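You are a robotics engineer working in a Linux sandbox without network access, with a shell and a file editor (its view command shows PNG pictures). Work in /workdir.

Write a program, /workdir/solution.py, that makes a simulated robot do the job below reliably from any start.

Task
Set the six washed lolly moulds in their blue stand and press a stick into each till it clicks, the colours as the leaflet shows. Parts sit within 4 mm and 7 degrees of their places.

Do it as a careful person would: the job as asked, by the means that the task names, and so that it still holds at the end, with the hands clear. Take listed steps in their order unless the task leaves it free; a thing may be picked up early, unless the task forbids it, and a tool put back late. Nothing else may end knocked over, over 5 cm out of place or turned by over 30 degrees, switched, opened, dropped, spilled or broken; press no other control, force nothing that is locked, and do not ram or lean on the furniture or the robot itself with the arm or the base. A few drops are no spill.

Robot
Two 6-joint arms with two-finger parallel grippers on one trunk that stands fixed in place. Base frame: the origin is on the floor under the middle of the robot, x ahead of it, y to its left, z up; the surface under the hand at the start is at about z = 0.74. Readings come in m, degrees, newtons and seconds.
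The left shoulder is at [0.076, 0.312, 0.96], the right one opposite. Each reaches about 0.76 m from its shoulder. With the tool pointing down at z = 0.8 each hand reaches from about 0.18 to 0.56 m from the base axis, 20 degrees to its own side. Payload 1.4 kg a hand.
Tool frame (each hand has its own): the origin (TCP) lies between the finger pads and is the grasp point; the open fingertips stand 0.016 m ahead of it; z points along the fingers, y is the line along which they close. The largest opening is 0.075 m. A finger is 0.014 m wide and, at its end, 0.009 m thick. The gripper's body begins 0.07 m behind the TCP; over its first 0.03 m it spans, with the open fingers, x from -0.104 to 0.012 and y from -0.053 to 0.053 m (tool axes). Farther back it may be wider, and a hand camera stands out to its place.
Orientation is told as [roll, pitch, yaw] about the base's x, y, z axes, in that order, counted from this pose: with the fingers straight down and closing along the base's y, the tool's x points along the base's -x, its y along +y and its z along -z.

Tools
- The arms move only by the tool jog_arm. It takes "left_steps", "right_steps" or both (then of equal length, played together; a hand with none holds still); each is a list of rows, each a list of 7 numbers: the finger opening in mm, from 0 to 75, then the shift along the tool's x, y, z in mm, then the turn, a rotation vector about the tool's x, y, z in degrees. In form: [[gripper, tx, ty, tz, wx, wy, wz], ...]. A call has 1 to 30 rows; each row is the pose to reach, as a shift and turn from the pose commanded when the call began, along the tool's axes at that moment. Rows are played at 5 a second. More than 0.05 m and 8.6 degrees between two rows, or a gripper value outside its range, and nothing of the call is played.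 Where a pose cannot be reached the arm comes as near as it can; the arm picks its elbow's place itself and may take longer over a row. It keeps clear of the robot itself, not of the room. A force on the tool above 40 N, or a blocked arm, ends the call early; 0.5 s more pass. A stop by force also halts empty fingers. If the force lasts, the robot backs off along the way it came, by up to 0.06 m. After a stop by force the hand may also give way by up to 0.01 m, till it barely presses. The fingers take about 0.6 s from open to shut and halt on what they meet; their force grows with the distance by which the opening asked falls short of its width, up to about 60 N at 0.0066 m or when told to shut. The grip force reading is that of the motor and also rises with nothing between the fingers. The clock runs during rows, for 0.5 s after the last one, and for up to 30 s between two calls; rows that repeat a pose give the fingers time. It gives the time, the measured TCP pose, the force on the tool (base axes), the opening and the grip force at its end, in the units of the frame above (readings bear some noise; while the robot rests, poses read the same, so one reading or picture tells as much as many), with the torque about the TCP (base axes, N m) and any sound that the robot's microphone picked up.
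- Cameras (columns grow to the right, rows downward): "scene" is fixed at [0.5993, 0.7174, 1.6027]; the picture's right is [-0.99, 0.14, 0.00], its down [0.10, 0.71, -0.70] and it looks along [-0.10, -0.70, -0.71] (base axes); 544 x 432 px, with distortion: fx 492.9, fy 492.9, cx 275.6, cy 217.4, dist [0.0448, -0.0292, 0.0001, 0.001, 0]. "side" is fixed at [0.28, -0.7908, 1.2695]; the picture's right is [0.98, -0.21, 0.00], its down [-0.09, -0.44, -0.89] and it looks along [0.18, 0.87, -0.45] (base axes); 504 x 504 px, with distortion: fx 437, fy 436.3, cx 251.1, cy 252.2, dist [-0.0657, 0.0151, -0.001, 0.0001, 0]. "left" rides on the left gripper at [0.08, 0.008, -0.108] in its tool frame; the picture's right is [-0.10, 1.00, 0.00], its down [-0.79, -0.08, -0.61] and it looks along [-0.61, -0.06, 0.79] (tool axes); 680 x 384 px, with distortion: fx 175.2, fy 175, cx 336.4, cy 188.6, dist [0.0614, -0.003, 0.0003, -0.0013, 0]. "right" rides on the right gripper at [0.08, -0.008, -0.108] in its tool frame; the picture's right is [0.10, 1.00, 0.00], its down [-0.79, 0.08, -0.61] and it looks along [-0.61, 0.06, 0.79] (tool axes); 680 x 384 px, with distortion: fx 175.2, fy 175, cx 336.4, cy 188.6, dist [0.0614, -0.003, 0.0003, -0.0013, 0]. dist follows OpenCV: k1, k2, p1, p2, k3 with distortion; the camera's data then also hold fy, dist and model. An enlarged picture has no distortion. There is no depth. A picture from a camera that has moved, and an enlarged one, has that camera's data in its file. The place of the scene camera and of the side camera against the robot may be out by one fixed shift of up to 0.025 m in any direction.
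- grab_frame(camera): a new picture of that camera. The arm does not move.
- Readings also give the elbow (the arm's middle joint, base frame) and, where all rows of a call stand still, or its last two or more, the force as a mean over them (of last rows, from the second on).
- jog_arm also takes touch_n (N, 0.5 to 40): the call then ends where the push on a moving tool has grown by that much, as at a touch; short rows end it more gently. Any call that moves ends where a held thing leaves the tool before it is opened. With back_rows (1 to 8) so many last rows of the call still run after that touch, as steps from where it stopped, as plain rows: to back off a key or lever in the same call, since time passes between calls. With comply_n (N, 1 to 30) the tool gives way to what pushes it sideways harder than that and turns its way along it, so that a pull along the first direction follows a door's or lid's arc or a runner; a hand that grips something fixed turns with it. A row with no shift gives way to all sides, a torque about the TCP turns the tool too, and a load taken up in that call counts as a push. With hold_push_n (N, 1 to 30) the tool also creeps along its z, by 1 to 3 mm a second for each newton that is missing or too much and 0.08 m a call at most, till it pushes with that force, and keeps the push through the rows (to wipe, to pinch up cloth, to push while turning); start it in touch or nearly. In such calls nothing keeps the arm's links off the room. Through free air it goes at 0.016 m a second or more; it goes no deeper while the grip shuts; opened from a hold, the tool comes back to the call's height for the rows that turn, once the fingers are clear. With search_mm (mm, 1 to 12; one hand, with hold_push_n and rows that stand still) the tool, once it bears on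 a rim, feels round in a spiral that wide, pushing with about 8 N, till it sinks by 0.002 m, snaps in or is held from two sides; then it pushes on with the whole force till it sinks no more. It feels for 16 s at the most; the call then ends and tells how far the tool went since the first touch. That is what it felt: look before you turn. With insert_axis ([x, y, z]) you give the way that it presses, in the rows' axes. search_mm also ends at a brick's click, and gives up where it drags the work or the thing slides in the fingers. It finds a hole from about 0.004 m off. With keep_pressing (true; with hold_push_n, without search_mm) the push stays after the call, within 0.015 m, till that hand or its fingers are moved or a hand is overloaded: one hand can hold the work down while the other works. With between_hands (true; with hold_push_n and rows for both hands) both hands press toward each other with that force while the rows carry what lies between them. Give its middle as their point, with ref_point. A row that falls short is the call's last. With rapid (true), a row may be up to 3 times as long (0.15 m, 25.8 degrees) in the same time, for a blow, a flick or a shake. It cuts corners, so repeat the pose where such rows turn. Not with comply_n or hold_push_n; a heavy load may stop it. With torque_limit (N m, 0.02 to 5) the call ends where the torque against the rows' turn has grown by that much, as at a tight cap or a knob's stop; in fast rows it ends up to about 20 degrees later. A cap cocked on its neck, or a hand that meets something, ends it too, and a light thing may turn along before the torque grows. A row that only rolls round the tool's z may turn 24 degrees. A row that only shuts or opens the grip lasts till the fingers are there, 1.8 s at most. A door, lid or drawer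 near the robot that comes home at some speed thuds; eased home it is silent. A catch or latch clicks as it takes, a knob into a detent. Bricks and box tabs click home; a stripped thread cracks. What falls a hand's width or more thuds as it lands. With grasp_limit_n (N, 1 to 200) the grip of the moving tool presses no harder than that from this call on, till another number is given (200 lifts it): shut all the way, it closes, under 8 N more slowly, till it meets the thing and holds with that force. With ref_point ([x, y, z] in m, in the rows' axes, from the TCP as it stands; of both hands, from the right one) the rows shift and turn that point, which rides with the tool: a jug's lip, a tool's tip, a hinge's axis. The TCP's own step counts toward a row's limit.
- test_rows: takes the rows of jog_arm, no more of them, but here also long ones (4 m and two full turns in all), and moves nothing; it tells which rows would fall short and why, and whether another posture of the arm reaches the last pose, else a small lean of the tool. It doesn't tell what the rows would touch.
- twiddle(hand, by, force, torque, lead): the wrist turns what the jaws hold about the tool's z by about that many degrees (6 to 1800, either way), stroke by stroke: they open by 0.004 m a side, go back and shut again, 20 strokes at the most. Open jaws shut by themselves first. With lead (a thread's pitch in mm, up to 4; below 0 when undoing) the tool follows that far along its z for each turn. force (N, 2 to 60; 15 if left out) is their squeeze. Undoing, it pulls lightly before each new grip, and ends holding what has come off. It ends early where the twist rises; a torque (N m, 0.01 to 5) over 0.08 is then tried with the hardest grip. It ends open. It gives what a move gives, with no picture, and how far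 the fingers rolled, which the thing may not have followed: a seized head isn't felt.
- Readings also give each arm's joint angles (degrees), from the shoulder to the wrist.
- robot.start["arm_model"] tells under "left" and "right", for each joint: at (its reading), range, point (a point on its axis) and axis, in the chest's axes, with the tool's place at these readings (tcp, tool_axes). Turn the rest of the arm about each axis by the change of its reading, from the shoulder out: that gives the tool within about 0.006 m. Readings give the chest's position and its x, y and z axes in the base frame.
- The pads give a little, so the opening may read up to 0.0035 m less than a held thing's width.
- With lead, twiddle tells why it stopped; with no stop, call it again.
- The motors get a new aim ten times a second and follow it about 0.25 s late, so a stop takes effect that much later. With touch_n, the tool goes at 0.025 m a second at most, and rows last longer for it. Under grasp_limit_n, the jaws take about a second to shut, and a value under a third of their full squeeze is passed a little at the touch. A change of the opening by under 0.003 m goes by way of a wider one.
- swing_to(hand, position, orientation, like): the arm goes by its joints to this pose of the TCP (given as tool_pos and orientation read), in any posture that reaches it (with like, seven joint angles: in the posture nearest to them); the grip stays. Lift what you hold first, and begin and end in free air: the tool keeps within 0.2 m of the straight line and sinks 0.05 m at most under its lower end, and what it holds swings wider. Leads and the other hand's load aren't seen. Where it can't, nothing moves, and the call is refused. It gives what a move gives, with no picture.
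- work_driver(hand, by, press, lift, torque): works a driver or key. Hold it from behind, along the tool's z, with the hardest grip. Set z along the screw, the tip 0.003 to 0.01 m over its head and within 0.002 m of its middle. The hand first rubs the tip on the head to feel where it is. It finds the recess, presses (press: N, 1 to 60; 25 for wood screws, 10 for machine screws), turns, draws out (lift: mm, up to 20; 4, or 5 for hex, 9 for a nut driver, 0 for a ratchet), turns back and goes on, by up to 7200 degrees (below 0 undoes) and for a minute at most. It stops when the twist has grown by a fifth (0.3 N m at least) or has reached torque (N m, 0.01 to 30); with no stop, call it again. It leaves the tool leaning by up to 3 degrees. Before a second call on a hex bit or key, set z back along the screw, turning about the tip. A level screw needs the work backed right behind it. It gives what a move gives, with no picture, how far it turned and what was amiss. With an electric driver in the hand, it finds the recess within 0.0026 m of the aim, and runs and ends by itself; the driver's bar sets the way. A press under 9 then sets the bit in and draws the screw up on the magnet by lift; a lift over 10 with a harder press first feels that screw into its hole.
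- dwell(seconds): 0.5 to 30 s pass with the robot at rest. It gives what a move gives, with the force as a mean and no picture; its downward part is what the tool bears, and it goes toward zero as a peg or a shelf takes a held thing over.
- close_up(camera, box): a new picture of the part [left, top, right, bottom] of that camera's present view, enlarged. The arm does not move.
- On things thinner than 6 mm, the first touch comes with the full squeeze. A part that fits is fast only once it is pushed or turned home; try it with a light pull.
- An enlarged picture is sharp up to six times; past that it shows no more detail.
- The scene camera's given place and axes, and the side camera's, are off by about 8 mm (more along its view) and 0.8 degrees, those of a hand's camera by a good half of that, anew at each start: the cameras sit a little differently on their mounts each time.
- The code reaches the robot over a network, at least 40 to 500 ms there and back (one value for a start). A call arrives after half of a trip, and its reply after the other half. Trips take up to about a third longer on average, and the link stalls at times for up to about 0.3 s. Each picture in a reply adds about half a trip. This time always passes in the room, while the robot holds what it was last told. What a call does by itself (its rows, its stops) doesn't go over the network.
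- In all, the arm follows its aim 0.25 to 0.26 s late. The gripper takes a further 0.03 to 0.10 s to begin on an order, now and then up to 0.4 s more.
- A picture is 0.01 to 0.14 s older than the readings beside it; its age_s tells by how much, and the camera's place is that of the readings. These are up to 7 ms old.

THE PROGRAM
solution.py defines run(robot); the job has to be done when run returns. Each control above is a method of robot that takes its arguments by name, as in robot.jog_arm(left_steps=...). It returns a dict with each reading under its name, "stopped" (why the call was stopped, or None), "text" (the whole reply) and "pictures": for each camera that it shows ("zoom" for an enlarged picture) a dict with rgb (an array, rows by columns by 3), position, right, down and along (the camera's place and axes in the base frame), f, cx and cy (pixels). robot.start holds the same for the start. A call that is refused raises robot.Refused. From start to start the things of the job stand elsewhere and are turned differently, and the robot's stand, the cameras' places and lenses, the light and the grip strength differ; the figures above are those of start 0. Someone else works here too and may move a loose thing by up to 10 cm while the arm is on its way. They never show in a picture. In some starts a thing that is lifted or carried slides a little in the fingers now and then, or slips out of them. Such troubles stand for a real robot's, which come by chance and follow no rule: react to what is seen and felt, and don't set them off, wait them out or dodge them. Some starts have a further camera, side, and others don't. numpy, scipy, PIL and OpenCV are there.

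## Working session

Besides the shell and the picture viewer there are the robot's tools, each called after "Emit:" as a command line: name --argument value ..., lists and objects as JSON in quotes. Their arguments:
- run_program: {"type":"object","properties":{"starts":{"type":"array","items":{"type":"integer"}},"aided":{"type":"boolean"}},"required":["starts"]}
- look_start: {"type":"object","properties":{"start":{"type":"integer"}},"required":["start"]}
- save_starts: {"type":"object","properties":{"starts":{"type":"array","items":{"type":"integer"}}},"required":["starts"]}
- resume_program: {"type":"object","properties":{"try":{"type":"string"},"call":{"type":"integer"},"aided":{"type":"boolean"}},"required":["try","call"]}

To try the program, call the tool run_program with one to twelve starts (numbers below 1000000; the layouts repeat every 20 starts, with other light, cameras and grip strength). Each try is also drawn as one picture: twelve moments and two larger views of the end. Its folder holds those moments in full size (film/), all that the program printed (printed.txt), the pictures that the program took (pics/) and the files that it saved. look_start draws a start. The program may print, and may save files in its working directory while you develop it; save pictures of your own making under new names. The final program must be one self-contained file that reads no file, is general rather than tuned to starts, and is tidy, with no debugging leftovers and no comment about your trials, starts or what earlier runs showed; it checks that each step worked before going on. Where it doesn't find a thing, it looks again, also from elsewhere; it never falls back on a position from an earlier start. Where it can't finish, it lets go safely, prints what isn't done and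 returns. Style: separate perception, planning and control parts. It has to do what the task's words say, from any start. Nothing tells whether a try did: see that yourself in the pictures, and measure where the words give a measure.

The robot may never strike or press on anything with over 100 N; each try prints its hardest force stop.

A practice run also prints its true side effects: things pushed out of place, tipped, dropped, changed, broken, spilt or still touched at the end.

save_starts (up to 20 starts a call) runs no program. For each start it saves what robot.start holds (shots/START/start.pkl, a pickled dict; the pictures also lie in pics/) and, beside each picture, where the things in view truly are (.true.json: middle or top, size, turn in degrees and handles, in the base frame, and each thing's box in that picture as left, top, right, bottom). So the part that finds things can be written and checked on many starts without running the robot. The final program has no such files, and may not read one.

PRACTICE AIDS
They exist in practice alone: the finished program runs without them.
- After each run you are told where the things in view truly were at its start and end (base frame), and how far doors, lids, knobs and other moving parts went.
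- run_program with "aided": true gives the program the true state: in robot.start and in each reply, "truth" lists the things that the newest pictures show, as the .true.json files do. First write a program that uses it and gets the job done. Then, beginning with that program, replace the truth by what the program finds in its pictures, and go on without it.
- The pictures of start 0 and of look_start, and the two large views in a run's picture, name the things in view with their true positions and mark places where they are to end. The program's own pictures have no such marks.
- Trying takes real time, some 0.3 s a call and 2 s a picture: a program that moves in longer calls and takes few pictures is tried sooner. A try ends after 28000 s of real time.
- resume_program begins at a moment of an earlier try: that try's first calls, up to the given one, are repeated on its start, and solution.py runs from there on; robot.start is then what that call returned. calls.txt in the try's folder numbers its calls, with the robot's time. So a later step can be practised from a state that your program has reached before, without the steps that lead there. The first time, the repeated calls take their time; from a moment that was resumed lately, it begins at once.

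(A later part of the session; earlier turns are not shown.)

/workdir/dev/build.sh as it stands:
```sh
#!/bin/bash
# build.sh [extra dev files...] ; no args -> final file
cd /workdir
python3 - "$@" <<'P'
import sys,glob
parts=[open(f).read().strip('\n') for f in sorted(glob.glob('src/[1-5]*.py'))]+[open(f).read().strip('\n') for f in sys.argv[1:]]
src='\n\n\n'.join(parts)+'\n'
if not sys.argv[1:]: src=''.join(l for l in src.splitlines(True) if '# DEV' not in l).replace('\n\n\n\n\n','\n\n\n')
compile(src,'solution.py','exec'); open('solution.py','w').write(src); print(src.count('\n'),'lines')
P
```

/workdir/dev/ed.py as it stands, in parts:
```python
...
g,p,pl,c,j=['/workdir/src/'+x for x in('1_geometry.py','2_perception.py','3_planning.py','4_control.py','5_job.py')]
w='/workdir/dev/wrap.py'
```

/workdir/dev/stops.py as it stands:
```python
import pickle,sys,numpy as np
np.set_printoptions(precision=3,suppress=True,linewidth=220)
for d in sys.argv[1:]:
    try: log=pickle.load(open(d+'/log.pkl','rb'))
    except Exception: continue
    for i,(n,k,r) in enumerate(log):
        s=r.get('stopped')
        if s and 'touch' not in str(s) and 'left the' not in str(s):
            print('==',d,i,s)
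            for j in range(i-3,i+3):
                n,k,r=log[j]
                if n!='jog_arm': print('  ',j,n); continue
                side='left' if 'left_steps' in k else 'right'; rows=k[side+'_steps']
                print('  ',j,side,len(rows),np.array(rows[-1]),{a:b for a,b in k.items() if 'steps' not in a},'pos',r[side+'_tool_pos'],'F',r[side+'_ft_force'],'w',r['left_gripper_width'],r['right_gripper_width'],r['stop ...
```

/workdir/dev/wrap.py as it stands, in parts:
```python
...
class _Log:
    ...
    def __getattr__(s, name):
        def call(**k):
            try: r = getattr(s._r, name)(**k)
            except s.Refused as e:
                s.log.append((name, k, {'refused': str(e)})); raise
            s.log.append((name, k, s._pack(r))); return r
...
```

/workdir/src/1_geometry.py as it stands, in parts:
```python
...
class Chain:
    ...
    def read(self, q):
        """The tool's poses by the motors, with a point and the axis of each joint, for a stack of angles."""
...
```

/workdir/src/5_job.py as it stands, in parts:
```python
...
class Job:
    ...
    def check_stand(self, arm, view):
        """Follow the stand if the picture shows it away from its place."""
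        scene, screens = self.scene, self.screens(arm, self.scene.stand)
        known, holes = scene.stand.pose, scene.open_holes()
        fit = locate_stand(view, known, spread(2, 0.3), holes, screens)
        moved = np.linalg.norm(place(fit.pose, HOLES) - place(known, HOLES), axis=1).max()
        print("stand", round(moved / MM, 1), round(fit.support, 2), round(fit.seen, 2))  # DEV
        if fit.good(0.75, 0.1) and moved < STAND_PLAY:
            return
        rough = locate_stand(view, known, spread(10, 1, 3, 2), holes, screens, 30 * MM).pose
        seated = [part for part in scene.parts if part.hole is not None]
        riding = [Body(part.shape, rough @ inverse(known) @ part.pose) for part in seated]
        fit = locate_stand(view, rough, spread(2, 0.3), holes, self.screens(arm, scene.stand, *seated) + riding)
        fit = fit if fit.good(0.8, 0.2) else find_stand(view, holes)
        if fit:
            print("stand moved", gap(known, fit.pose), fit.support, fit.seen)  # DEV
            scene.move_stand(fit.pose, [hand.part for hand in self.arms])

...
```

```bash
cd /workdir; cat src/3_planning.py src/4_control.py
```

```text
# ======================================================================================
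# Planning
# ======================================================================================

GRIP_POINT = MM * np.array([-1, 0, 4])
HOLE_ORDER = (2, 1, 0, 5, 4, 3)
RACK_HEIGHT = 53 * MM
BOARD_SHIFT = 40 * MM
SHALLOWER = 6 * MM
STAND_OFF = 45 * MM
HOVER = 12 * MM
ROOMY = 15 * MM
TIGHT = 2.5 * MM
PASS_COST = 3
HEAD_LEANS = np.r_[-60:20:10, 20:61:5]
PASSING_LEANS = np.r_[-100:141:10]
SHANK_LEANS = np.r_[-100:-49:10, 80:181:10]
SPINS = np.array([pose(swung(spin, 0)) for spin in range(0, 360, 10)])
SHOULDER_DEGREE = DEG * np.array([0, 1, 0, 0, 0, 0])


class Scene:
    """What is known of the room. It is levelled on the stand as that was first seen."""

    def __init__(self):
        self.stand = None
        self.colours = None
        self.parts = []
        self.racks = []
        self.cradles = []

    @property
    def floor(self):
        return self.stand.pose[2, 3] - STAND_HEIGHT if self.stand else SURFACE_HEIGHT + 0.12

    def bodies(self, *without):
        """All that is known, but for some things and the cradles in which these lie."""
        stand = [self.stand] if self.stand else []
        cradles = [cradle for cradle in self.cradles
                   if not any(thing and within(cradle.pose, thing.pose, 10 * MM, 10 * DEG) for thing in without)]
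        return [body for body in stand + self.racks + cradles + self.parts if body not in without]

    def seat(self, kind, hole):
        """The pose in which a part is to end."""
        return self.stand.pose @ pose(pos=HOLES[hole] + (RIM_HEIGHT * UP if kind is STICK else 0))

    def seated(self, kind, hole):
        return next((part for part in self.parts if part.kind is kind and part.hole == hole), None)

    def open_holes(self):
        return [spot for hole, spot in enumerate(HOLES) if not self.seated(MOULD, hole)]

    def free_seats(self, kind):
        return [hole for hole in HOLE_ORDER
                if not self.seated(kind, hole) and (kind is MOULD or self.seated(MOULD, hole))]

    def loose(self, colour):
        """The parts of a colour that are not home: the least troublesome and nearest to the stand first."""
        return sorted((part for part in self.parts if part.colour == colour and not part.done),
                      key=lambda part: (part.setbacks, np.linalg.norm(part.pose[:3, 3] - self.stand.pose[:3, 3])))

    def lacks(self, colour):
        """For how many parts of a colour the place is not known."""
        return (len(HOLES) if colour == "white" else 1) - sum(part.colour == colour for part in self.parts)

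    def missing(self):
        """The kinds and colours of the parts whose place is not known, and how many of each."""
        wanted = [(MOULD, "white")] + [(STICK, colour) for colour in STICK_COLOURS]
        return [(kind, colour, self.lacks(colour)) for kind, colour in wanted if self.lacks(colour)]

    def undone(self):
        """The kinds and holes that are still to do, in working order."""
        done = {(part.kind, part.hole) for part in self.parts if part.done}
        return [step for step in product((MOULD, STICK), HOLE_ORDER) if step not in done]

    def move_stand(self, T, held):
        """The stand is cleated to the board: where it has shifted a little, all on the board has come along."""
        if np.linalg.norm(T[:3, 3] - self.stand.pose[:3, 3]) < BOARD_SHIFT:
            motion = footprint(T) @ inverse(footprint(self.stand.pose))
            for body in self.racks + self.cradles + [part for part in self.parts if part not in held]:
                body.pose = motion @ body.pose
        self.stand.pose = T
        for part in self.parts:
            if part.hole is not None:
                part.pose = self.seat(part.kind, part.hole)

    def note_cradles(self):
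        """Take it that each mould that lies level is in a cradle."""
        self.cradles = [Body(shape, squared(part.pose)) for part in self.parts for shape in CRADLE
                        if part.kind is MOULD and abs(part.pose[2, 2]) < 0.2]

    def note_racks(self):
        """Take it that a beam runs under each racked stick, on to its nearest neighbour."""
        spots = [part.pose[:3, 3] for part in self.parts if part.racked]
        pairs = {tuple(sorted(np.argsort(np.linalg.norm((spots - spot)[:, :2], axis=1))[:2])) for spot in spots}
        self.racks = []
        for pair in pairs:
            a, b = spots[pair[0]], spots[pair[-1]]
            ends, sides = (-25 * MM, np.linalg.norm(b - a) + 25 * MM), (-14 * MM, 14 * MM)
            heading = np.arctan2(b[1] - a[1], b[0] - a[0]) / DEG
            beam = Hull(grid(ends, sides, (0, RACK_HEIGHT)))
            self.racks.append(Body(beam, pose(swung(heading, 0), (*a[:2], self.floor))))


def clearance(carried, tools, bodies, floor=-np.inf):
    """For each tool pose, how far what the tool carries keeps from the bodies and the floor, up to ROOMY."""
    room = np.full(len(tools), ROOMY)
    for mover in carried:
        poses = tools @ mover.pose
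        corners = place(poses, mover.shape.corners)
        low, high = corners.min(1), corners.max(1)
        room = np.minimum(room, low[:, 2] - floor)
        for body in bodies:
            box = place(body.pose, body.shape.corners)
            near = np.flatnonzero(np.all((low < box.max(0) + ROOMY) & (high > box.min(0) - ROOMY), 1))
            if len(near):
                relative = inverse(body.pose) @ poses[near]
                room[near] = np.min([room[near], body.shape.distance(place(relative, mover.shape.skin)).min(1),
                                     mover.shape.distance(place(inverse(relative), body.shape.skin)).min(1)], 0)
    return room


def wished_axes(arm, spots):
    """The tool's axes that suit an arm at some spots, each scaled by how much it matters: the tool leans
    away from the arm's foot, with the camera behind it."""
    outward = unit((spots - arm.chain.points[0]) * (1, 1, 0))
    sin, cos = np.sin(35 * DEG), np.cos(35 * DEG)
    return np.stack([-cos * outward - sin * UP, 0 * outward, 2 * (sin * outward - cos * UP)], -1) / 3


def comfort(arm, ways):
    """How easily an arm reaches each way (a few tool poses in a row); -inf where it does not."""
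    scores = np.sum(wished_axes(arm, ways[..., :3, 3]) * ways[..., :3, :3], (-2, -1)).min(1)
    tried = scores > 0.25
    if tried.any():
        q, reached = arm.chain.solve(ways[tried].reshape(-1, 4, 4))
        scores[tried] += np.where(reached, arm.chain.ease(q), -np.inf).reshape(-1, ways.shape[1]).min(1)
    return np.where(tried, scores, -np.inf)


def roominess(room):
    return np.where(room > TIGHT, 2 * np.sqrt(np.abs(room) / ROOMY) - 2, -np.inf)


def best_way(arm, ways, carried, bodies, floor, bonus=0.0):
    """The score and the index of the way that is easiest to reach and clearest."""
    bounds, best = comfort(arm, ways) + bonus, (-np.inf, None)
    order = np.argsort(-bounds)
    for first in range(0, len(order), 4):
        some = order[first:first + 4]
        if bounds[some[0]] <= best[0]:
            break
        room = clearance(carried, ways[some].reshape(-1, 4, 4), bodies, floor).reshape(len(some), -1).min(1)
        best = max([best, *zip(bounds[some] + roominess(room), some)], key=lambda entry: entry[0])
    return best


def opening_for(kind, height):
    """The opening with which the fingers go round a part, and leave it."""
    return max(2 * kind.shape.radius(height) + 18 * MM, 34 * MM)


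def grasps(kind, height, leans, bonus, depths=(0,)):
    """Tool poses in a part's frame at which the open hand keeps off the part, each with its bonus."""
    tools = np.array([backed(pose(aim(0, lean), height * UP) @ pose(pos=-GRIP_POINT), depth)
                      for depth in depths for lean in leans])
    bonus = np.concatenate([bonus - depth / SHALLOWER for depth in depths])
    room = clearance(hand_bodies(opening_for(kind, height)), tools, [Body(kind.shape, np.eye(4))])
    good = (room > 1.5 * MM) & np.isfinite(bonus)
    return (SPINS @ tools[good, None]).reshape(-1, 4, 4), np.repeat(bonus[good], len(SPINS))


def grip_height(grip):
    """Where along its axis a part is held."""
    return place(inverse(grip), GRIP_POINT)[2]


def backed(tool, distance=STAND_OFF):
    return tool @ pose(pos=-distance * UP)


def approach(tools):
    """For each of some tool poses, the way from the stand-off to it."""
    return np.stack([backed(tools), tools], 1)


def lift_of(part):
    """The shift that lifts a part free; one that stands may have its foot in a hole."""
    axis = part.pose[:3, 2]
    return (HOVER - part.shape.low) * axis if angle(axis, UP) < 45 * DEG else 35 * MM * UP


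def rise_of(part):
    """How far over its seat a part is lined up: its foot then clears the rims of the seated moulds."""
    return (HOVER - part.shape.low + (RIM_HEIGHT if part.kind is MOULD else 0)) * UP


def best_put(arm, scene, part, grip, hole):
    """The score and the pose, turned as suits the arm, in which a part that is held so is to end."""
    seats = scene.seat(part.kind, hole) @ SPINS
    down = seats @ inverse(grip)
    ways = np.stack([shifted(down, rise_of(part)), down, backed(down)], 1)
    hand = hand_bodies(opening_for(part.kind, grip_height(grip)))
    score, index = best_way(arm, ways, hand, scene.bodies(part), scene.floor)
    return score, None if index is None else seats[index]


def plan_put(arm, scene, hole):
    """The pose in which the held part is to end; None if the arm cannot put it there."""
    return best_put(arm, scene, arm.part, arm.grip, hole)[1] if grip_height(arm.grip) > 0 else None


def head_grasps(arm, scene, part, hole, depths=(0,)):
    """The grasps at a part's head with which an arm can put it in its hole."""
    head = part.kind.head
    grips = [inverse(pose(aim(0, lean), head * UP) @ pose(pos=-GRIP_POINT)) for lean in HEAD_LEANS]
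    scores = np.array([best_put(arm, scene, part, grip, hole)[0] for grip in grips])
    return head, *grasps(part.kind, head, HEAD_LEANS, scores - np.abs(HEAD_LEANS - 25) / 40, depths)


def passing_grasps(kind, height, depths=(0,)):
    """The grasps at one end of a part that leave the other end free for the other hand."""
    leans, wished = (SHANK_LEANS, 110) if height < 0 else (PASSING_LEANS, 50)
    off_centre = abs(height - kind.shanks[0]) / (20 * MM) if height < 0 else 0
    return height, *grasps(kind, height, leans, -np.abs(np.abs(leans) - wished) / 40 - off_centre, depths)


@dataclass
class Grasp:
    """A hand's pose in a part's frame, and the opening with which it goes there."""
    arm: object
    tool: np.ndarray
    opening: float


def repetition(failed, tools):
    """A penalty for each tool pose that grips where a failed one did, and more if it also leans the same way."""
    penalty = np.zeros(len(tools))
    for tool in failed:
        shift, tilt = np.linalg.norm(gap(tool, tools).reshape(-1, 2, 3), axis=2).T
        penalty += (shift < 12 * MM) * (2 + 2 * (tilt < 20 * DEG))
    return penalty


def plan_pick(arms, scene, part, hole, failed=()):
    """The best grasp with which an arm can bring the part home or else pass it on; None if there is none."""
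    kind, depths = part.kind, (0, SHALLOWER)
    floor = min(scene.floor, cloud([part])[:, 2].min() + 2 * MM)
    best = -np.inf, None
    for arm in arms:
        choices = [(0, head_grasps(arm, scene, part, hole, depths))]
        choices += [(PASS_COST * (1 + (height > 0)), passing_grasps(kind, height, depths))
                    for height in kind.shanks + (kind.head,)]
        for cost, (height, options, bonus) in choices:
            if len(options) and bonus.max() + 2 - cost > best[0]:
                tools, opening = part.pose @ options, opening_for(kind, height)
                ways = np.stack([backed(tools), tools, shifted(tools, lift_of(part))], 1)
                score, index = best_way(arm, ways, hand_bodies(opening), scene.bodies(part), floor,
                                        bonus - cost - repetition(failed, tools))
                if score > best[0]:
                    best = score, Grasp(arm, options[index], opening)
    return best[1]


def offers(giver, scene):
    """Poses low over the work in which an arm can hold out its part, and how easily."""
    spots = scene.stand.pose[:3, 3] + grid((-0.07, -0.01), (-0.05, 0.01, 0.07), (0.11, 0.15))
    tools = []
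    for spot in spots:
        attitudes = grid(giver.chain.bearing(spot) + np.r_[-40:41:20], range(20, 81, 15), range(-90, 91, 18))
        rots = Rotation.from_euler("ZYZ", attitudes * (1, -1, -1), degrees=True).as_matrix() @ TOOL_DOWN
        tools += [pose(rot, spot - rot @ giver.grip[:3, 3]) for rot in rots]
    tools = np.array(tools)
    scores = comfort(giver, approach(tools)) - 5 * (tools[:, 2, 3] - spots[0, 2])
    return tools[np.isfinite(scores)], scores[np.isfinite(scores)]


def plan_meeting(giver, taker, scene, hole):
    """The best way to pass the held part on: the giver's pose and the taker's grasp; None if there is none."""
    part, kind = giver.part, giver.part.kind
    held_at = grip_height(giver.grip)
    height, options, bonus = (head_grasps(taker, scene, part, hole) if held_at < 0
                              else passing_grasps(kind, kind.shanks[0]))
    giving, taking = hand_bodies(opening_for(kind, held_at)), hand_bodies(opening_for(kind, height))
    facing = (giver.grip @ options)[:, 2, 2]
    options, bonus = options[facing < 0.2], (bonus - facing)[facing < 0.2]
    bonus += 2 * roominess(clearance(taking, giver.grip @ options, giving))
    tools, scores = offers(giver, scene)
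    parts = tools @ giver.grip
    wished = np.swapaxes(parts[:, :3, :3], 1, 2) @ wished_axes(taker, parts[:, :3, 3])
    hopes = scores[:, None] + bonus + wished.reshape(-1, 9) @ options[:, :3, :3].reshape(-1, 9).T
    i, j = np.unravel_index(np.argsort(-hopes, axis=None)[:min(3000, np.isfinite(hopes).sum())], hopes.shape)
    tools, takes, options = tools[i], parts[i] @ options[j], options[j]
    totals = scores[i] + bonus[j] + comfort(taker, approach(takes))
    for k in np.argsort(-totals)[:min(300, np.isfinite(totals).sum())]:
        if all(clearance(hand, approach(tool[None])[0], scene.bodies(part), scene.floor).min() >= ROOMY
               for hand, tool in ((giving, tools[k]), (taking, takes[k]))):
            return tools[k], Grasp(taker, options[k], opening_for(kind, height))
    return None


def plan_park(arm):
    """A pose beside the work that leaves it free for the other arm."""
    foot = arm.chain.points[0]
    spot = foot + (0.23, np.sign(foot[1]) * 0.16, 0.08)
    return pose(aim(arm.chain.bearing(spot), 20), spot)


def plan_view(arm, scene, target, distance, azimuth=0, tilt=20, roll=0):
    """A clear pose, as near as may be to the wished attitude, from which the hand's camera sees the target."""
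    changes = grid((0, -15, 15, -30, 30), (0, -10, 10, 20, 30, 40))
    azimuth += arm.chain.bearing(target)
    tools = np.array([backed(pose(aim(azimuth + a, tilt + t) @ turn(roll * DEG * UP), target), distance)
                      for a, t in changes])
    q, good = arm.chain.solve(tools)
    good &= clearance(arm.carried(), tools, scene.bodies(arm.part), scene.floor) >= ROOMY
    costs = np.linalg.norm(changes, axis=1) - 25 * arm.chain.ease(q)
    return tools[good][costs[good].argmin()] if good.any() else None


def plan_route(arm, scene, goal, others):
    """Joint angles that lead an arm to a true pose, over whatever is in the way; None if there is no way."""
    (end,), (reached,) = arm.chain.solve(goal[None], spare=0.3)
    if not reached:
        return None
    carried, bodies, best = arm.carried(), scene.bodies(arm.part) + others, None
    for first, second in sorted(product((0, 6, 13, 22), repeat=2), key=sum):
        corners = np.array([arm.q, arm.q - first * SHOULDER_DEGREE, end - second * SHOULDER_DEGREE, end])
        legs = [np.linspace(a, b, int(np.abs(b - a).max() / (1.5 * DEG)) + 1, endpoint=False)
                for a, b in zip(corners, corners[1:]) if np.any(a != b)]
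        route = np.vstack(legs + [end])
        tools = arm.chain.true(route)[0]
        room = clearance(carried, tools, bodies, scene.floor)
        wished = [np.linalg.norm(tools[:, :3, 3] - tools[k, :3, 3], axis=1) / 4 + room[k] for k in (0, -1)]
        lack = np.max(np.minimum(np.min(wished, 0), ROOMY) - room)
        if best is None or lack < best[0]:
            best = lack, route
        if lack < 1 * MM:
            break
    return best[1] if best[0] < 10 * MM else None


def plan_set_down(arm, scene):
    """A tool pose at which the held part, as level as may be, touches a free place of the board; or None."""
    tools, offsets = [], grid((-0.02, 0.02, 0.06, 0.1), steps(0.28, 0.04), (0,))
    for spot, tilt in product(scene.stand.pose[:3, 3] + offsets, (15, 35, 55)):
        tool = pose(aim(arm.chain.bearing(spot), tilt), spot)
        tools.append(shifted(tool, (scene.floor + 3 * MM - cloud(arm.carried(tool))[:, 2].min()) * UP))
    tools = np.array(tools)
    ways = np.stack([shifted(tools, 0.07 * UP), tools, backed(tools)], 1)
    index = best_way(arm, ways, arm.carried(), scene.bodies(arm.part), -np.inf, -np.abs(tools @ arm.grip)[:, 2, 2])[1]
    return None if index is None else tools[index]
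# ======================================================================================
# Control
# ======================================================================================

WIDE_OPEN = 75 * MM
EMPTY = 1.5 * MM
GENTLE_GRIPS = (7, 20, 35)
FULL_GRIP = 200
ROW_SHIFT = 45 * MM
ROW_TURN = 7.5 * DEG
ROWS_PER_CALL = 30
STRAIGHT_ELBOW = 45 * DEG


class Trouble(Exception):
    """A step did not work out."""


def camera_pose(picture):
    axes = np.array([picture["right"], picture["down"], picture["along"]]).T
    return pose(Rotation.from_matrix(axes).as_matrix(), picture["position"])


class Arm:
    """One arm with its hand and camera. Callers give and get true poses."""

    def __init__(self, robot, side):
        self.robot, self.side = robot, side
        self.chain = Chain(robot.start, side)
        self.note(robot.start)
        self.opening = WIDE_OPEN
        self.lens = robot.start["pictures"][side]
        self.told_mount = self.mount = inverse(self.reading) @ camera_pose(self.lens)
        self.gains = np.ones(3, np.float32)
        self.partner = self.part = self.grip = None
        self.snapped = False

    def note(self, reply):
        rot = Rotation.from_euler("xyz", reply[f"{self.side}_orientation"], degrees=True).as_matrix()
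        self.q = DEG * np.array(reply[f"{self.side}_joint angles"])[self.chain.used]
        self.note_pose(pose(rot @ TOOL_DOWN, reply[f"{self.side}_tool_pos"]))
        self.width = float(np.clip(reply[f"{self.side}_gripper_width"], 0, WIDE_OPEN))
        self.force = np.array(reply[f"{self.side}_ft_force"])  # DEV

    def note_pose(self, reading):
        self.reading = reading
        self.q = self.chain.joints_at(reading, self.q)

    @property
    def tool(self):
        return self.chain.true(self.q[None])[0][0]

    @property
    def has_lost(self):
        return self.part is not None and self.width < EMPTY

    def carried(self, tool=np.eye(4)):
        """The hand and what it holds."""
        held = [Body(self.part.shape, tool @ self.grip)] if self.part else []
        return hand_bodies(self.width, tool) + held

    def hold(self, part):
        self.part, self.grip = part, inverse(self.tool) @ part.pose

    def play(self, readings, **options):
        """Play rows that lead through these read poses. The motors' lag at the start carries over."""
        relative = inverse(self.reading) @ np.array(readings)
        rows = np.c_[np.full(len(relative), self.opening / MM), relative[:, :3, 3] / MM,
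                     Rotation.from_matrix(relative[:, :3, :3]).as_rotvec(degrees=True)]
        try:
            reply = self.robot.jog_arm(**{f"{self.side}_steps": rows.round(3).tolist()}, **options)
        except self.robot.Refused as refusal:
            raise Trouble(f"a move of the {self.side} arm was refused: {refusal}") from refusal
        self.note(reply)
        self.partner.note(reply)
        if self.part:
            self.part.pose = self.tool @ self.grip
        self.snapped |= any(sound in str(reply.get("heard")) for sound in ("snap", "click"))
        if reply["stopped"] or "heard" in reply or "out of reach" in reply["text"]: print("reply", self.side, reply["stopped"], reply.get("heard"), self.width, self.force, self.tool[:3, 3], [v for k, v in reply.items() if "reach" in k])  # DEV
        return reply

    def follow(self, readings, pace=1.0, rest=0, **options):
        """Move along a finely sampled path of read poses, and rest some rows at its end. Gives the last reply."""
        moves = gap(readings[:-1], readings[1:])
        rows = np.max(np.linalg.norm(moves.reshape(-1, 2, 3), axis=2) / (ROW_SHIFT, ROW_TURN), 1)
        passed = np.r_[0, np.cumsum(rows + 1e-9)]
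        times = np.linspace(0, 1, int(1.35 * passed[-1] / pace) + 2)[1:]
        eased = times - 0.3 * np.sin(2 * np.pi * times) / (2 * np.pi)
        spots = np.interp(passed[-1] * eased, passed, range(len(passed)))
        before = np.minimum(spots.astype(int), len(moves) - 1)
        path = [twisted(readings[i], moves[i] * (spot - i)) for i, spot in zip(before, spots)]
        path += path[-1:] * rest
        for first in range(0, len(path), ROWS_PER_CALL):
            reply = self.play(path[first:first + ROWS_PER_CALL], **options)
            if reply["stopped"] or "out of reach" in reply["text"]:
                break
        return reply

    def reading_for(self, goal):
        (q,), (reached,) = self.chain.solve(goal[None], spare=0.0)
        if not reached:
            raise Trouble(f"a pose is out of the {self.side} arm's reach")
        return self.chain.read(q[None])[0][0]

    def reach(self, goal, pace=0.5, **options):
        """Move straight to a true pose. Gives the reply."""
        return self.follow(np.array([self.reading, self.reading_for(goal)]), pace, **options)

    def check(self, reply):
        if reply["stopped"]:
            raise Trouble(f"the {self.side} arm was stopped: {reply['stopped']}")
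        if "out of reach" in reply["text"]:
            raise Trouble(f"the {self.side} arm fell short of its goal")
        if self.has_lost:
            raise Trouble(f"the {self.part.name} slipped out of the {self.side} hand")

    def go(self, goal, pace=0.5, **options):
        self.check(self.reach(goal, pace, **options))

    def back_off(self, start):
        """Go straight to a pose and on along the way that the fingers came, as far as the arm reaches."""
        if not within(self.tool, start, 5 * MM, 5 * DEG):
            self.reach(start)
        goals = np.array([backed(start, share * STAND_OFF) for share in (1, 0.75, 0.5)])
        for goal in goals[self.chain.solve(goals, spare=0.0)[1]][:1]:
            self.reach(goal)

    def travel(self, route):
        """Move along a route of joint angles. A nearly straight arm takes longer to come to rest."""
        rest = 6 if min(self.q[2], route[-1, 2]) < STRAIGHT_ELBOW else 2
        self.check(self.follow(self.chain.read(np.vstack([self.q, route]))[0], rest=rest))

    def settle(self, goal):
        """Make up for the joints' friction until the tool stands at the goal."""
        for _ in range(3):
            if within(self.tool, goal, 1.2 * MM, 1 * DEG):
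                return
            self.go(goal)

    def set_fingers(self, opening, **options):
        self.opening = opening
        return self.play([self.reading], **options)

    def shut(self, gently=False):
        """Squeeze fully. Done gently, the grip grows in steps, so that the arm can give way to the thing."""
        for limit in GENTLE_GRIPS if gently else ():
            self.set_fingers(0, grasp_limit_n=limit)
        if self.set_fingers(0, grasp_limit_n=FULL_GRIP)["stopped"]:
            self.set_fingers(0)

    def look(self, points=None, at_fingers=False):
        """An enlarged picture round the points, or of the whole view."""
        size = np.array(self.lens["rgb"].shape[1::-1], float)
        low, high = np.zeros(2), size
        if points is not None:
            local = place(inverse(self.tool @ self.mount), points)
            flat = np.clip(local[:, :2] / np.maximum(local[:, 2:], 0.02), -2, 2)
            flat *= 1 + self.lens.get("dist", [0])[0] * np.sum(flat ** 2, 1, keepdims=True)
            pixels = np.clip((self.lens["cx"], self.lens["cy"]) + self.lens["f"] * flat, 0, size)
            part = size * np.clip(np.max((np.ptp(pixels, axis=0) + 24) / size), 0.25, 1)
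            low = np.clip((pixels.min(0) + pixels.max(0) - part) / 2, 0, size - part)
            high = low + part
        box = np.r_[low, high].round().astype(int).tolist()
        picture = self.robot.close_up(camera=self.side, box=box)["pictures"]["zoom"]
        self.note_pose(camera_pose(picture) @ inverse(self.told_mount))
        tool = self.tool
        own_hand = [place(tool, body.shape.corners) for body in hand_bodies(self.width)[:3]]
        return View(picture, tool @ self.mount, self.gains, () if at_fingers else own_hand)

    def find_fingers(self):
        """Correct the camera's place on the hand by where it sees the fingers. Tells whether it saw them."""
        information, pull = [], []
        for opening in (30 * MM, WIDE_OPEN):
            self.set_fingers(opening)
            view = self.look(place(self.tool, grid((-0.03, 0.01), (-0.05, 0.05), (-0.03, 0.02))), at_fingers=True)
            fit = locate(view, FingerOutline(self.width), "black", self.tool, spread(6, 0.3), span=12 * MM)
            if fit.good(0.65):
                information.append(np.linalg.inv(fit.covariance))
                pull.append(information[-1] @ gap(self.tool, fit.pose))
        if len(pull) < 2:
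            return False
        self.mount = inverse(twisted(self.tool, np.linalg.solve(sum(information), sum(pull)))) @ self.tool @ self.mount
        return True

    def learn(self, fit, known):
        """Calibrate on a thing of known pose, which the camera has just seen as in the fit."""
        tool = self.tool
        lever = np.eye(6)
        lever[:3, 3:] = np.cross(tool[:3, 3] - fit.pose[:3, 3], np.eye(3))
        self.chain.learn(self.q, known @ inverse(fit.pose) @ tool, lever @ fit.covariance @ lever.T)
```

```bash
cd /workdir; sed -i 's/fit = fit if fit.good(0.8, 0.2) else find_stand(view, holes)/fit = fit if fit.good(0.8, 0.3) else find_stand(view, holes)/' src/5_job.py
python3 - <<'P'
s=open('/workdir/dev/wrap.py').read()
if 'call cap' not in s:
    s=s.replace("        def call(**k):\n","        def call(**k):\n            if len(s.log) > 750: raise SystemError('call cap')\n")
    open('/workdir/dev/wrap.py','w').write(s)
P
for d in runs/023_start15[2-9] runs/023_start16*; do echo $d $(wc -l < $d/calls.txt); done; dev/build.sh dev/wrap.py
```

```text
runs/023_start152 417
runs/023_start153 404
runs/023_start154 421
runs/023_start155 398
runs/023_start156 402
runs/023_start157 392
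runs/023_start158 410
runs/023_start159 451
runs/023_start160 418
runs/023_start161 432
runs/023_start162 409
runs/023_start163 1375
2002 lines
```

Emit:
run_program --starts '[163,159,154,161]' --aided true

```text
start 163: the program ran to its end; ended at 786 s after 428 calls; force stops 0; side effects: none; picture: runs/025_start163/film.png
truly, at the start (base frame, m): lolly mould middle [0.583, 0.325, 0.771], turned -90.0 degrees; lolly mould middle [0.583, 0.25, 0.771], turned -90.0 degrees; lolly mould middle [0.583, 0.175, 0.771], turned -90.0 degrees; lolly mould middle [0.413, 0.325, 0.771], turned -90.0 degrees; lolly mould middle [0.413, 0.25, 0.771], turned -90.0 degrees; lolly mould middle [0.413, 0.175, 0.771], turned -90.0 degrees; lolly stick middle [0.405, -0.31, 0.802], turned -90.0 degrees; lolly stick middle [0.405, -0.21, 0.802], turned -90.0 degrees; lolly stick middle [0.485, -0.31, 0.802], turned -90.0 degrees; lolly stick middle [0.565, -0.21, 0.802], turned -90.0 degrees; lolly stick middle [0.565, -0.31, 0.802], turned -90.0 degrees; lolly stick middle [0.485, -0.21, 0.802], turned -90.0 degrees; mould stand middle [0.485, -0.01, 0.783], turned -90.0 degrees; wooden draining board middle [0.505, -0.01, 0.771], turned -90.0 degrees
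truly, at the end (base frame, m): lolly mould middle [0.45, 0.057, 0.803], turned -131.0 degrees; lolly mould middle [0.448, -0.076, 0.803], turned 123.0 degrees; lolly mould middle [0.522, -0.009, 0.803], turned -142.0 degrees; lolly mould middle [0.448, -0.009, 0.803], turned 164.0 degrees; lolly mould middle [0.52, 0.056, 0.803], turned 135.0 degrees; lolly mould middle [0.52, -0.077, 0.803], turned -148.0 degrees; lolly stick middle [0.52, 0.056, 0.838], turned -49.0 degrees; lolly stick middle [0.522, -0.009, 0.838], turned -100.0 degrees; lolly stick middle [0.52, -0.077, 0.838], turned -57.0 degrees; lolly stick middle [0.45, 0.057, 0.838], turned -28.0 degrees; lolly stick middle [0.448, -0.009, 0.838], turned -72.0 degrees; lolly stick middle [0.448, -0.076, 0.838], turned -50.0 degrees
[428] All six moulds stand with their sticks clicked in.

start 159: the program ran to its end; ended at 747 s after 423 calls; force stops 0; side effects: none; picture: runs/025_start159/film.png
truly, at the start (base frame, m): lolly mould middle [0.583, 0.325, 0.771], turned -90.0 degrees; lolly mould middle [0.583, 0.25, 0.771], turned -90.0 degrees; lolly mould middle [0.583, 0.175, 0.771], turned -90.0 degrees; lolly mould middle [0.413, 0.325, 0.771], turned -90.0 degrees; lolly mould middle [0.413, 0.25, 0.771], turned -90.0 degrees; lolly mould middle [0.413, 0.175, 0.771], turned -90.0 degrees; lolly stick middle [0.405, -0.31, 0.802], turned -90.0 degrees; lolly stick middle [0.405, -0.21, 0.802], turned -90.0 degrees; lolly stick middle [0.485, -0.31, 0.802], turned -90.0 degrees; lolly stick middle [0.565, -0.21, 0.802], turned -90.0 degrees; lolly stick middle [0.565, -0.31, 0.802], turned -90.0 degrees; lolly stick middle [0.485, -0.21, 0.802], turned -90.0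 degrees
truly, at the end (base frame, m): lolly mould middle [0.448, 0.057, 0.803], turned 157.0 degrees; lolly mould middle [0.448, -0.075, 0.803], turned -152.0 degrees; lolly mould middle [0.523, -0.008, 0.803], turned 137.0 degrees; lolly mould middle [0.448, -0.009, 0.803], turned 115.0 degrees; lolly mould middle [0.521, 0.059, 0.803], turned 137.0 degrees; lolly mould middle [0.521, -0.076, 0.803], turned 135.0 degrees; lolly stick middle [0.521, 0.059, 0.838], turned -60.0 degrees; lolly stick middle [0.523, -0.008, 0.838], turned -103.0 degrees; lolly stick middle [0.521, -0.076, 0.838], turned -115.0 degrees; lolly stick middle [0.448, 0.057, 0.838], turned -64.0 degrees; lolly stick middle [0.448, -0.009, 0.838], turned -62.0 degrees; lolly stick middle [0.448, -0.075, 0.838], turned -40.0 degrees
[423] All six moulds stand with their sticks clicked in.

start 154: the program ran to its end; ended at 722 s after 387 calls; force stops 0; side effects: none; picture: runs/025_start154/film.png
truly, at the start (base frame, m): lolly mould middle [0.583, 0.325, 0.771], turned -90.0 degrees; lolly mould middle [0.583, 0.25, 0.771], turned -90.0 degrees; lolly mould middle [0.583, 0.175, 0.771], turned -90.0 degrees; lolly mould middle [0.413, 0.325, 0.771], turned -90.0 degrees; lolly mould middle [0.413, 0.25, 0.771], turned -90.0 degrees; lolly mould middle [0.413, 0.175, 0.771], turned -90.0 degrees; lolly stick middle [0.405, -0.31, 0.802], turned -90.0 degrees; lolly stick middle [0.405, -0.21, 0.802], turned -90.0 degrees; lolly stick middle [0.485, -0.31, 0.802], turned -90.0 degrees; lolly stick middle [0.565, -0.21, 0.802], turned -90.0 degrees; lolly stick middle [0.565, -0.31, 0.802], turned -90.0 degrees; lolly stick middle [0.485, -0.21, 0.802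], turned -90.0 degrees; mould stand middle [0.485, -0.01, 0.783], turned -90.0 degrees; wooden draining board middle [0.505, -0.01, 0.771], turned -90.0 degrees
truly, at the end (base frame, m): lolly mould middle [0.451, 0.056, 0.803], turned 147.0 degrees; lolly mould middle [0.449, -0.077, 0.803], turned 123.0 degrees; lolly mould middle [0.523, -0.01, 0.803], turned 135.0 degrees; lolly mould middle [0.451, -0.01, 0.803], turned 122.0 degrees; lolly mould middle [0.522, 0.055, 0.803], turned -128.0 degrees; lolly mould middle [0.521, -0.076, 0.803], turned 135.0 degrees; lolly stick middle [0.522, 0.055, 0.838], turned -67.0 degrees; lolly stick middle [0.523, -0.01, 0.838], turned -106.0 degrees; lolly stick middle [0.521, -0.076, 0.838], turned -78.0 degrees; lolly stick middle [0.451, 0.056, 0.838], turned -67.0 degrees; lolly stick middle [0.451, -0.01, 0.838], turned -73.0 degrees; lolly stick middle [0.449, -0.077, 0.838], turned -46.0 degrees
[387] All six moulds stand with their sticks clicked in.

start 161: the program ran to its end; ended at 940 s after 442 calls; force stops 1, the hardest at 40 N; side effects: none; picture: runs/025_start161/film.png
truly, at the start (base frame, m): lolly mould middle [0.583, 0.325, 0.771], turned -90.0 degrees; lolly mould middle [0.583, 0.25, 0.771], turned -90.0 degrees; lolly mould middle [0.583, 0.175, 0.771], turned -90.0 degrees; lolly mould middle [0.413, 0.325, 0.771], turned -90.0 degrees; lolly mould middle [0.413, 0.25, 0.771], turned -90.0 degrees; lolly mould middle [0.413, 0.175, 0.771], turned -90.0 degrees; lolly stick middle [0.405, -0.31, 0.802], turned -90.0 degrees; lolly stick middle [0.405, -0.21, 0.802], turned -90.0 degrees; lolly stick middle [0.485, -0.31, 0.802], turned -90.0 degrees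; lolly stick middle [0.565, -0.21, 0.802], turned -90.0 degrees; lolly stick middle [0.565, -0.31, 0.802], turned -90.0 degrees; lolly stick middle [0.485, -0.21, 0.802], turned -90.0 degrees; mould stand middle [0.485, -0.01, 0.783], turned -90.0 degrees; wooden draining board middle [0.505, -0.01, 0.771], turned -90.0 degrees
truly, at the end (base frame, m): lolly mould middle [0.448, 0.056, 0.803], turned 142.0 degrees; lolly mould middle [0.449, -0.075, 0.803], turned 128.0 degrees; lolly mould middle [0.522, -0.008, 0.803], turned 129.0 degrees; lolly mould middle [0.449, -0.01, 0.803], turned 124.0 degrees; lolly mould middle [0.523, 0.058, 0.803], turned 140.0 degrees; lolly mould middle [0.521, -0.078, 0.803], turned 128.0 degrees; lolly stick middle [0.523, 0.058, 0.838], turned -31.0 degrees; lolly stick middle [0.522, -0.008, 0.838], turned -102.0 degrees; lolly stick middle [0.521, -0.078, 0.838], turned -80.0 degrees; lolly stick middle [0.448, 0.056, 0.838], turned -64.0 degrees; lolly stick middle [0.449, -0.01, 0.838], turned -80.0 degrees; lolly stick middle [0.449, -0.075, 0.838], turned -49.0 degrees
[246] front left mould: the left arm was stopped: stopped in row 13 (left hand): the held thing left the tool; the commanded pose is now the measured one
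[442] All six moulds stand with their sticks clicked in.
```

```bash
cd /workdir; for s in 163 159 154 161; do echo == $s; grep -E "stand moved|reply|mould:|stick:" runs/025_start$s/trace.txt | grep -v "snap\|click" | cut -c1-220; grep -E "\] stand [0-9.]+ [0-9.]+ [0-9.]+$" runs/025_start$s/trace.txt | awk '{if($3>m)m=$3; n++; if($4<0.75||$5<0.1||$3>=4) print "   flagged", $0} END{print n, "max moved", m}'; done; python3 dev/stops.py runs/025_*
```

```text
== 163
[131] reply right stopped in row 1 (right hand): the force on the tool changed by as much as was asked; the commanded pose now lies on the row's line, as far along as the tool got None 0.034 [-1.8 -0.1 -0.2] [0.501 0.005
28 max moved 2.2
== 159
[115] reply right stopped in row 1 (right hand): the force on the tool changed by as much as was asked; the commanded pose now lies on the row's line, as far along as the tool got None 0.0336 [-3.3 -1.  -0.3] [ 0.52  -0.
26 max moved 2.1
== 154
25 max moved 2.9
== 161
[168] reply left stopped in row 1 (left hand): the force on the tool passed its limit at 40 N (the readings are from after the stop); the commanded pose is now the measured one None 0.0287 [ 6.1 -1.5  2.6] [0.577 0.238 0
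[246] reply left stopped in row 13 (left hand): the held thing left the tool; the commanded pose is now the measured one None 0.0 [ 3.1 -1.7  0.2] [0.493 0.077 0.888] []
[246] front left mould: the left arm was stopped: stopped in row 13 (left hand): the held thing left the tool; the commanded pose is now the measured one
28 max moved 2.6
== runs/025_start159 115 stopped in row 1 (right hand): the force on the tool changed by as much as was asked; the commanded pose now lies on the row's line, as far along as the tool got
   112 right 1 [ 0.    -0.618 -1.185  0.711  0.029 -0.201 -0.204] {} pos [0.5179, -0.0024, 0.861] F [-6.6, -4.4, 0.3] w 0.0481 0.0336 None
   113 right 1 [ 0.     0.975 -1.216  0.488 -0.327 -0.001 -0.115] {} pos [0.5176, -0.0056, 0.858] F [4.7, 2.9, 0.7] w 0.0481 0.0336 None
   114 right 1 [ 0.    -2.032  1.376 -1.399 -0.415 -0.302 -0.292] {} pos [0.5186, -0.0047, 0.8603] F [-4.6, -2.5, -0.5] w 0.0481 0.0336 None
   115 right 1 [ 0.     6.385  1.389 12.648 -0.048  0.204  0.241] {'touch_n': 10.0} pos [0.5194, -0.0039, 0.8494] F [-3.3, -1.0, -0.3] w 0.0481 0.0336 stopped in row 1 (right hand): the force on the tool changed by as much as was asked; the commanded pose now lies on the row's line, as far along as the tool got
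   116 right 1 [53.272  0.     0.     0.     0.    -0.    -0.   ] {} pos [0.5188, -0.0049, 0.8471] F [6.6, 5.0, -0.2] w 0.0481 0.0533 None
   117 right 3 [ 53.272  -1.136  -0.468 -44.948  -0.002   0.009   0.001] {} pos [0.5036, -0.0144, 0.8889] F [10.0, 6.9, -0.4] w 0.0481 0.0533 None
== runs/025_start161 168 stopped in row 1 (left hand): the force on the tool passed its limit at 40 N (the readings are from after the stop); the commanded pose is now the measured one
   165 left 1 [47.8   -2.067  1.217 -0.311  0.096 -0.588 -0.021] {} pos [0.569, 0.2473, 0.7749] F [6.0, -1.0, -1.6] w 0.0475 0.0527 None
   166 left 1 [47.8   -2.894 -0.607 -2.324 -0.026 -0.087  0.161] {} pos [0.5725, 0.2464, 0.7791] F [-2.7, 0.4, -1.3] w 0.0475 0.0527 None
   167 left 1 [47.8    2.001  0.209  0.129  0.135  0.312  0.067] {} pos [0.5702, 0.2471, 0.7781] F [7.8, -1.4, -2.3] w 0.0475 0.0527 None
   168 left 1 [ 0.  0.  0.  0. -0. -0. -0.] {'grasp_limit_n': 7} pos [0.5719, 0.2463, 0.7819] F [6.1, -1.5, 2.6] w 0.0287 0.0527 stopped in row 1 (left hand): the force on the tool passed its limit at 40 N (the readings are from after the stop); the commanded pose is now the measured one
   169 left 1 [0. 0. 0. 0. 0. 0. 0.] {'grasp_limit_n': 20} pos [0.5719, 0.2468, 0.7819] F [-6.6, 0.8, 0.9] w 0.0284 0.0527 None
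   170 left 1 [ 0.  0.  0.  0.  0.  0. -0.] {'grasp_limit_n': 35} pos [0.5721, 0.2465, 0.782] F [7.5, -0.7, 1.7] w 0.0281 0.0527 None
== runs/025_start163 131 stopped in row 1 (right hand): the force on the tool changed by as much as was asked; the commanded pose now lies on the row's line, as far along as the tool got
   128 right 1 [ 0.     1.03   0.607  0.684  0.023 -1.115 -0.073] {} pos [0.5137, -0.0078, 0.9406] F [10.7, 6.6, 2.0] w 0.0476 0.034 None
   129 right 5 [ 0.    34.604 -2.544 71.407 -0.294 -0.764 -0.032] {'touch_n': 20} pos [0.5162, -0.0041, 0.8652] F [-0.7, 0.5, 2.3] w 0.0476 0.034 None
   130 right 1 [ 0.     2.922 -0.065  2.859 -0.05   0.214  0.305] {} pos [0.5155, -0.0046, 0.8611] F [1.7, 1.0, 1.5] w 0.0476 0.034 None
   131 right 1 [ 0.     6.873 -0.337 12.003 -0.15   0.117  0.298] {'touch_n': 10.0} pos [0.5154, -0.0037, 0.8481] F [-1.8, -0.1, -0.2] w 0.0476 0.034 stopped in row 1 (right hand): the force on the tool changed by as much as was asked; the commanded pose now lies on the row's line, as far along as the tool got
   132 right 1 [53.149  0.    -0.     0.    -0.    -0.    -0.   ] {} pos [0.5153, -0.0038, 0.8479] F [1.7, 1.0, 1.0] w 0.0476 0.053 None
   133 right 3 [ 53.149  -1.368   0.362 -44.892   0.001   0.013   0.001] {} pos [0.4994, -0.0138, 0.886] F [6.9, 3.6, 0.1] w 0.0476 0.053 None
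```

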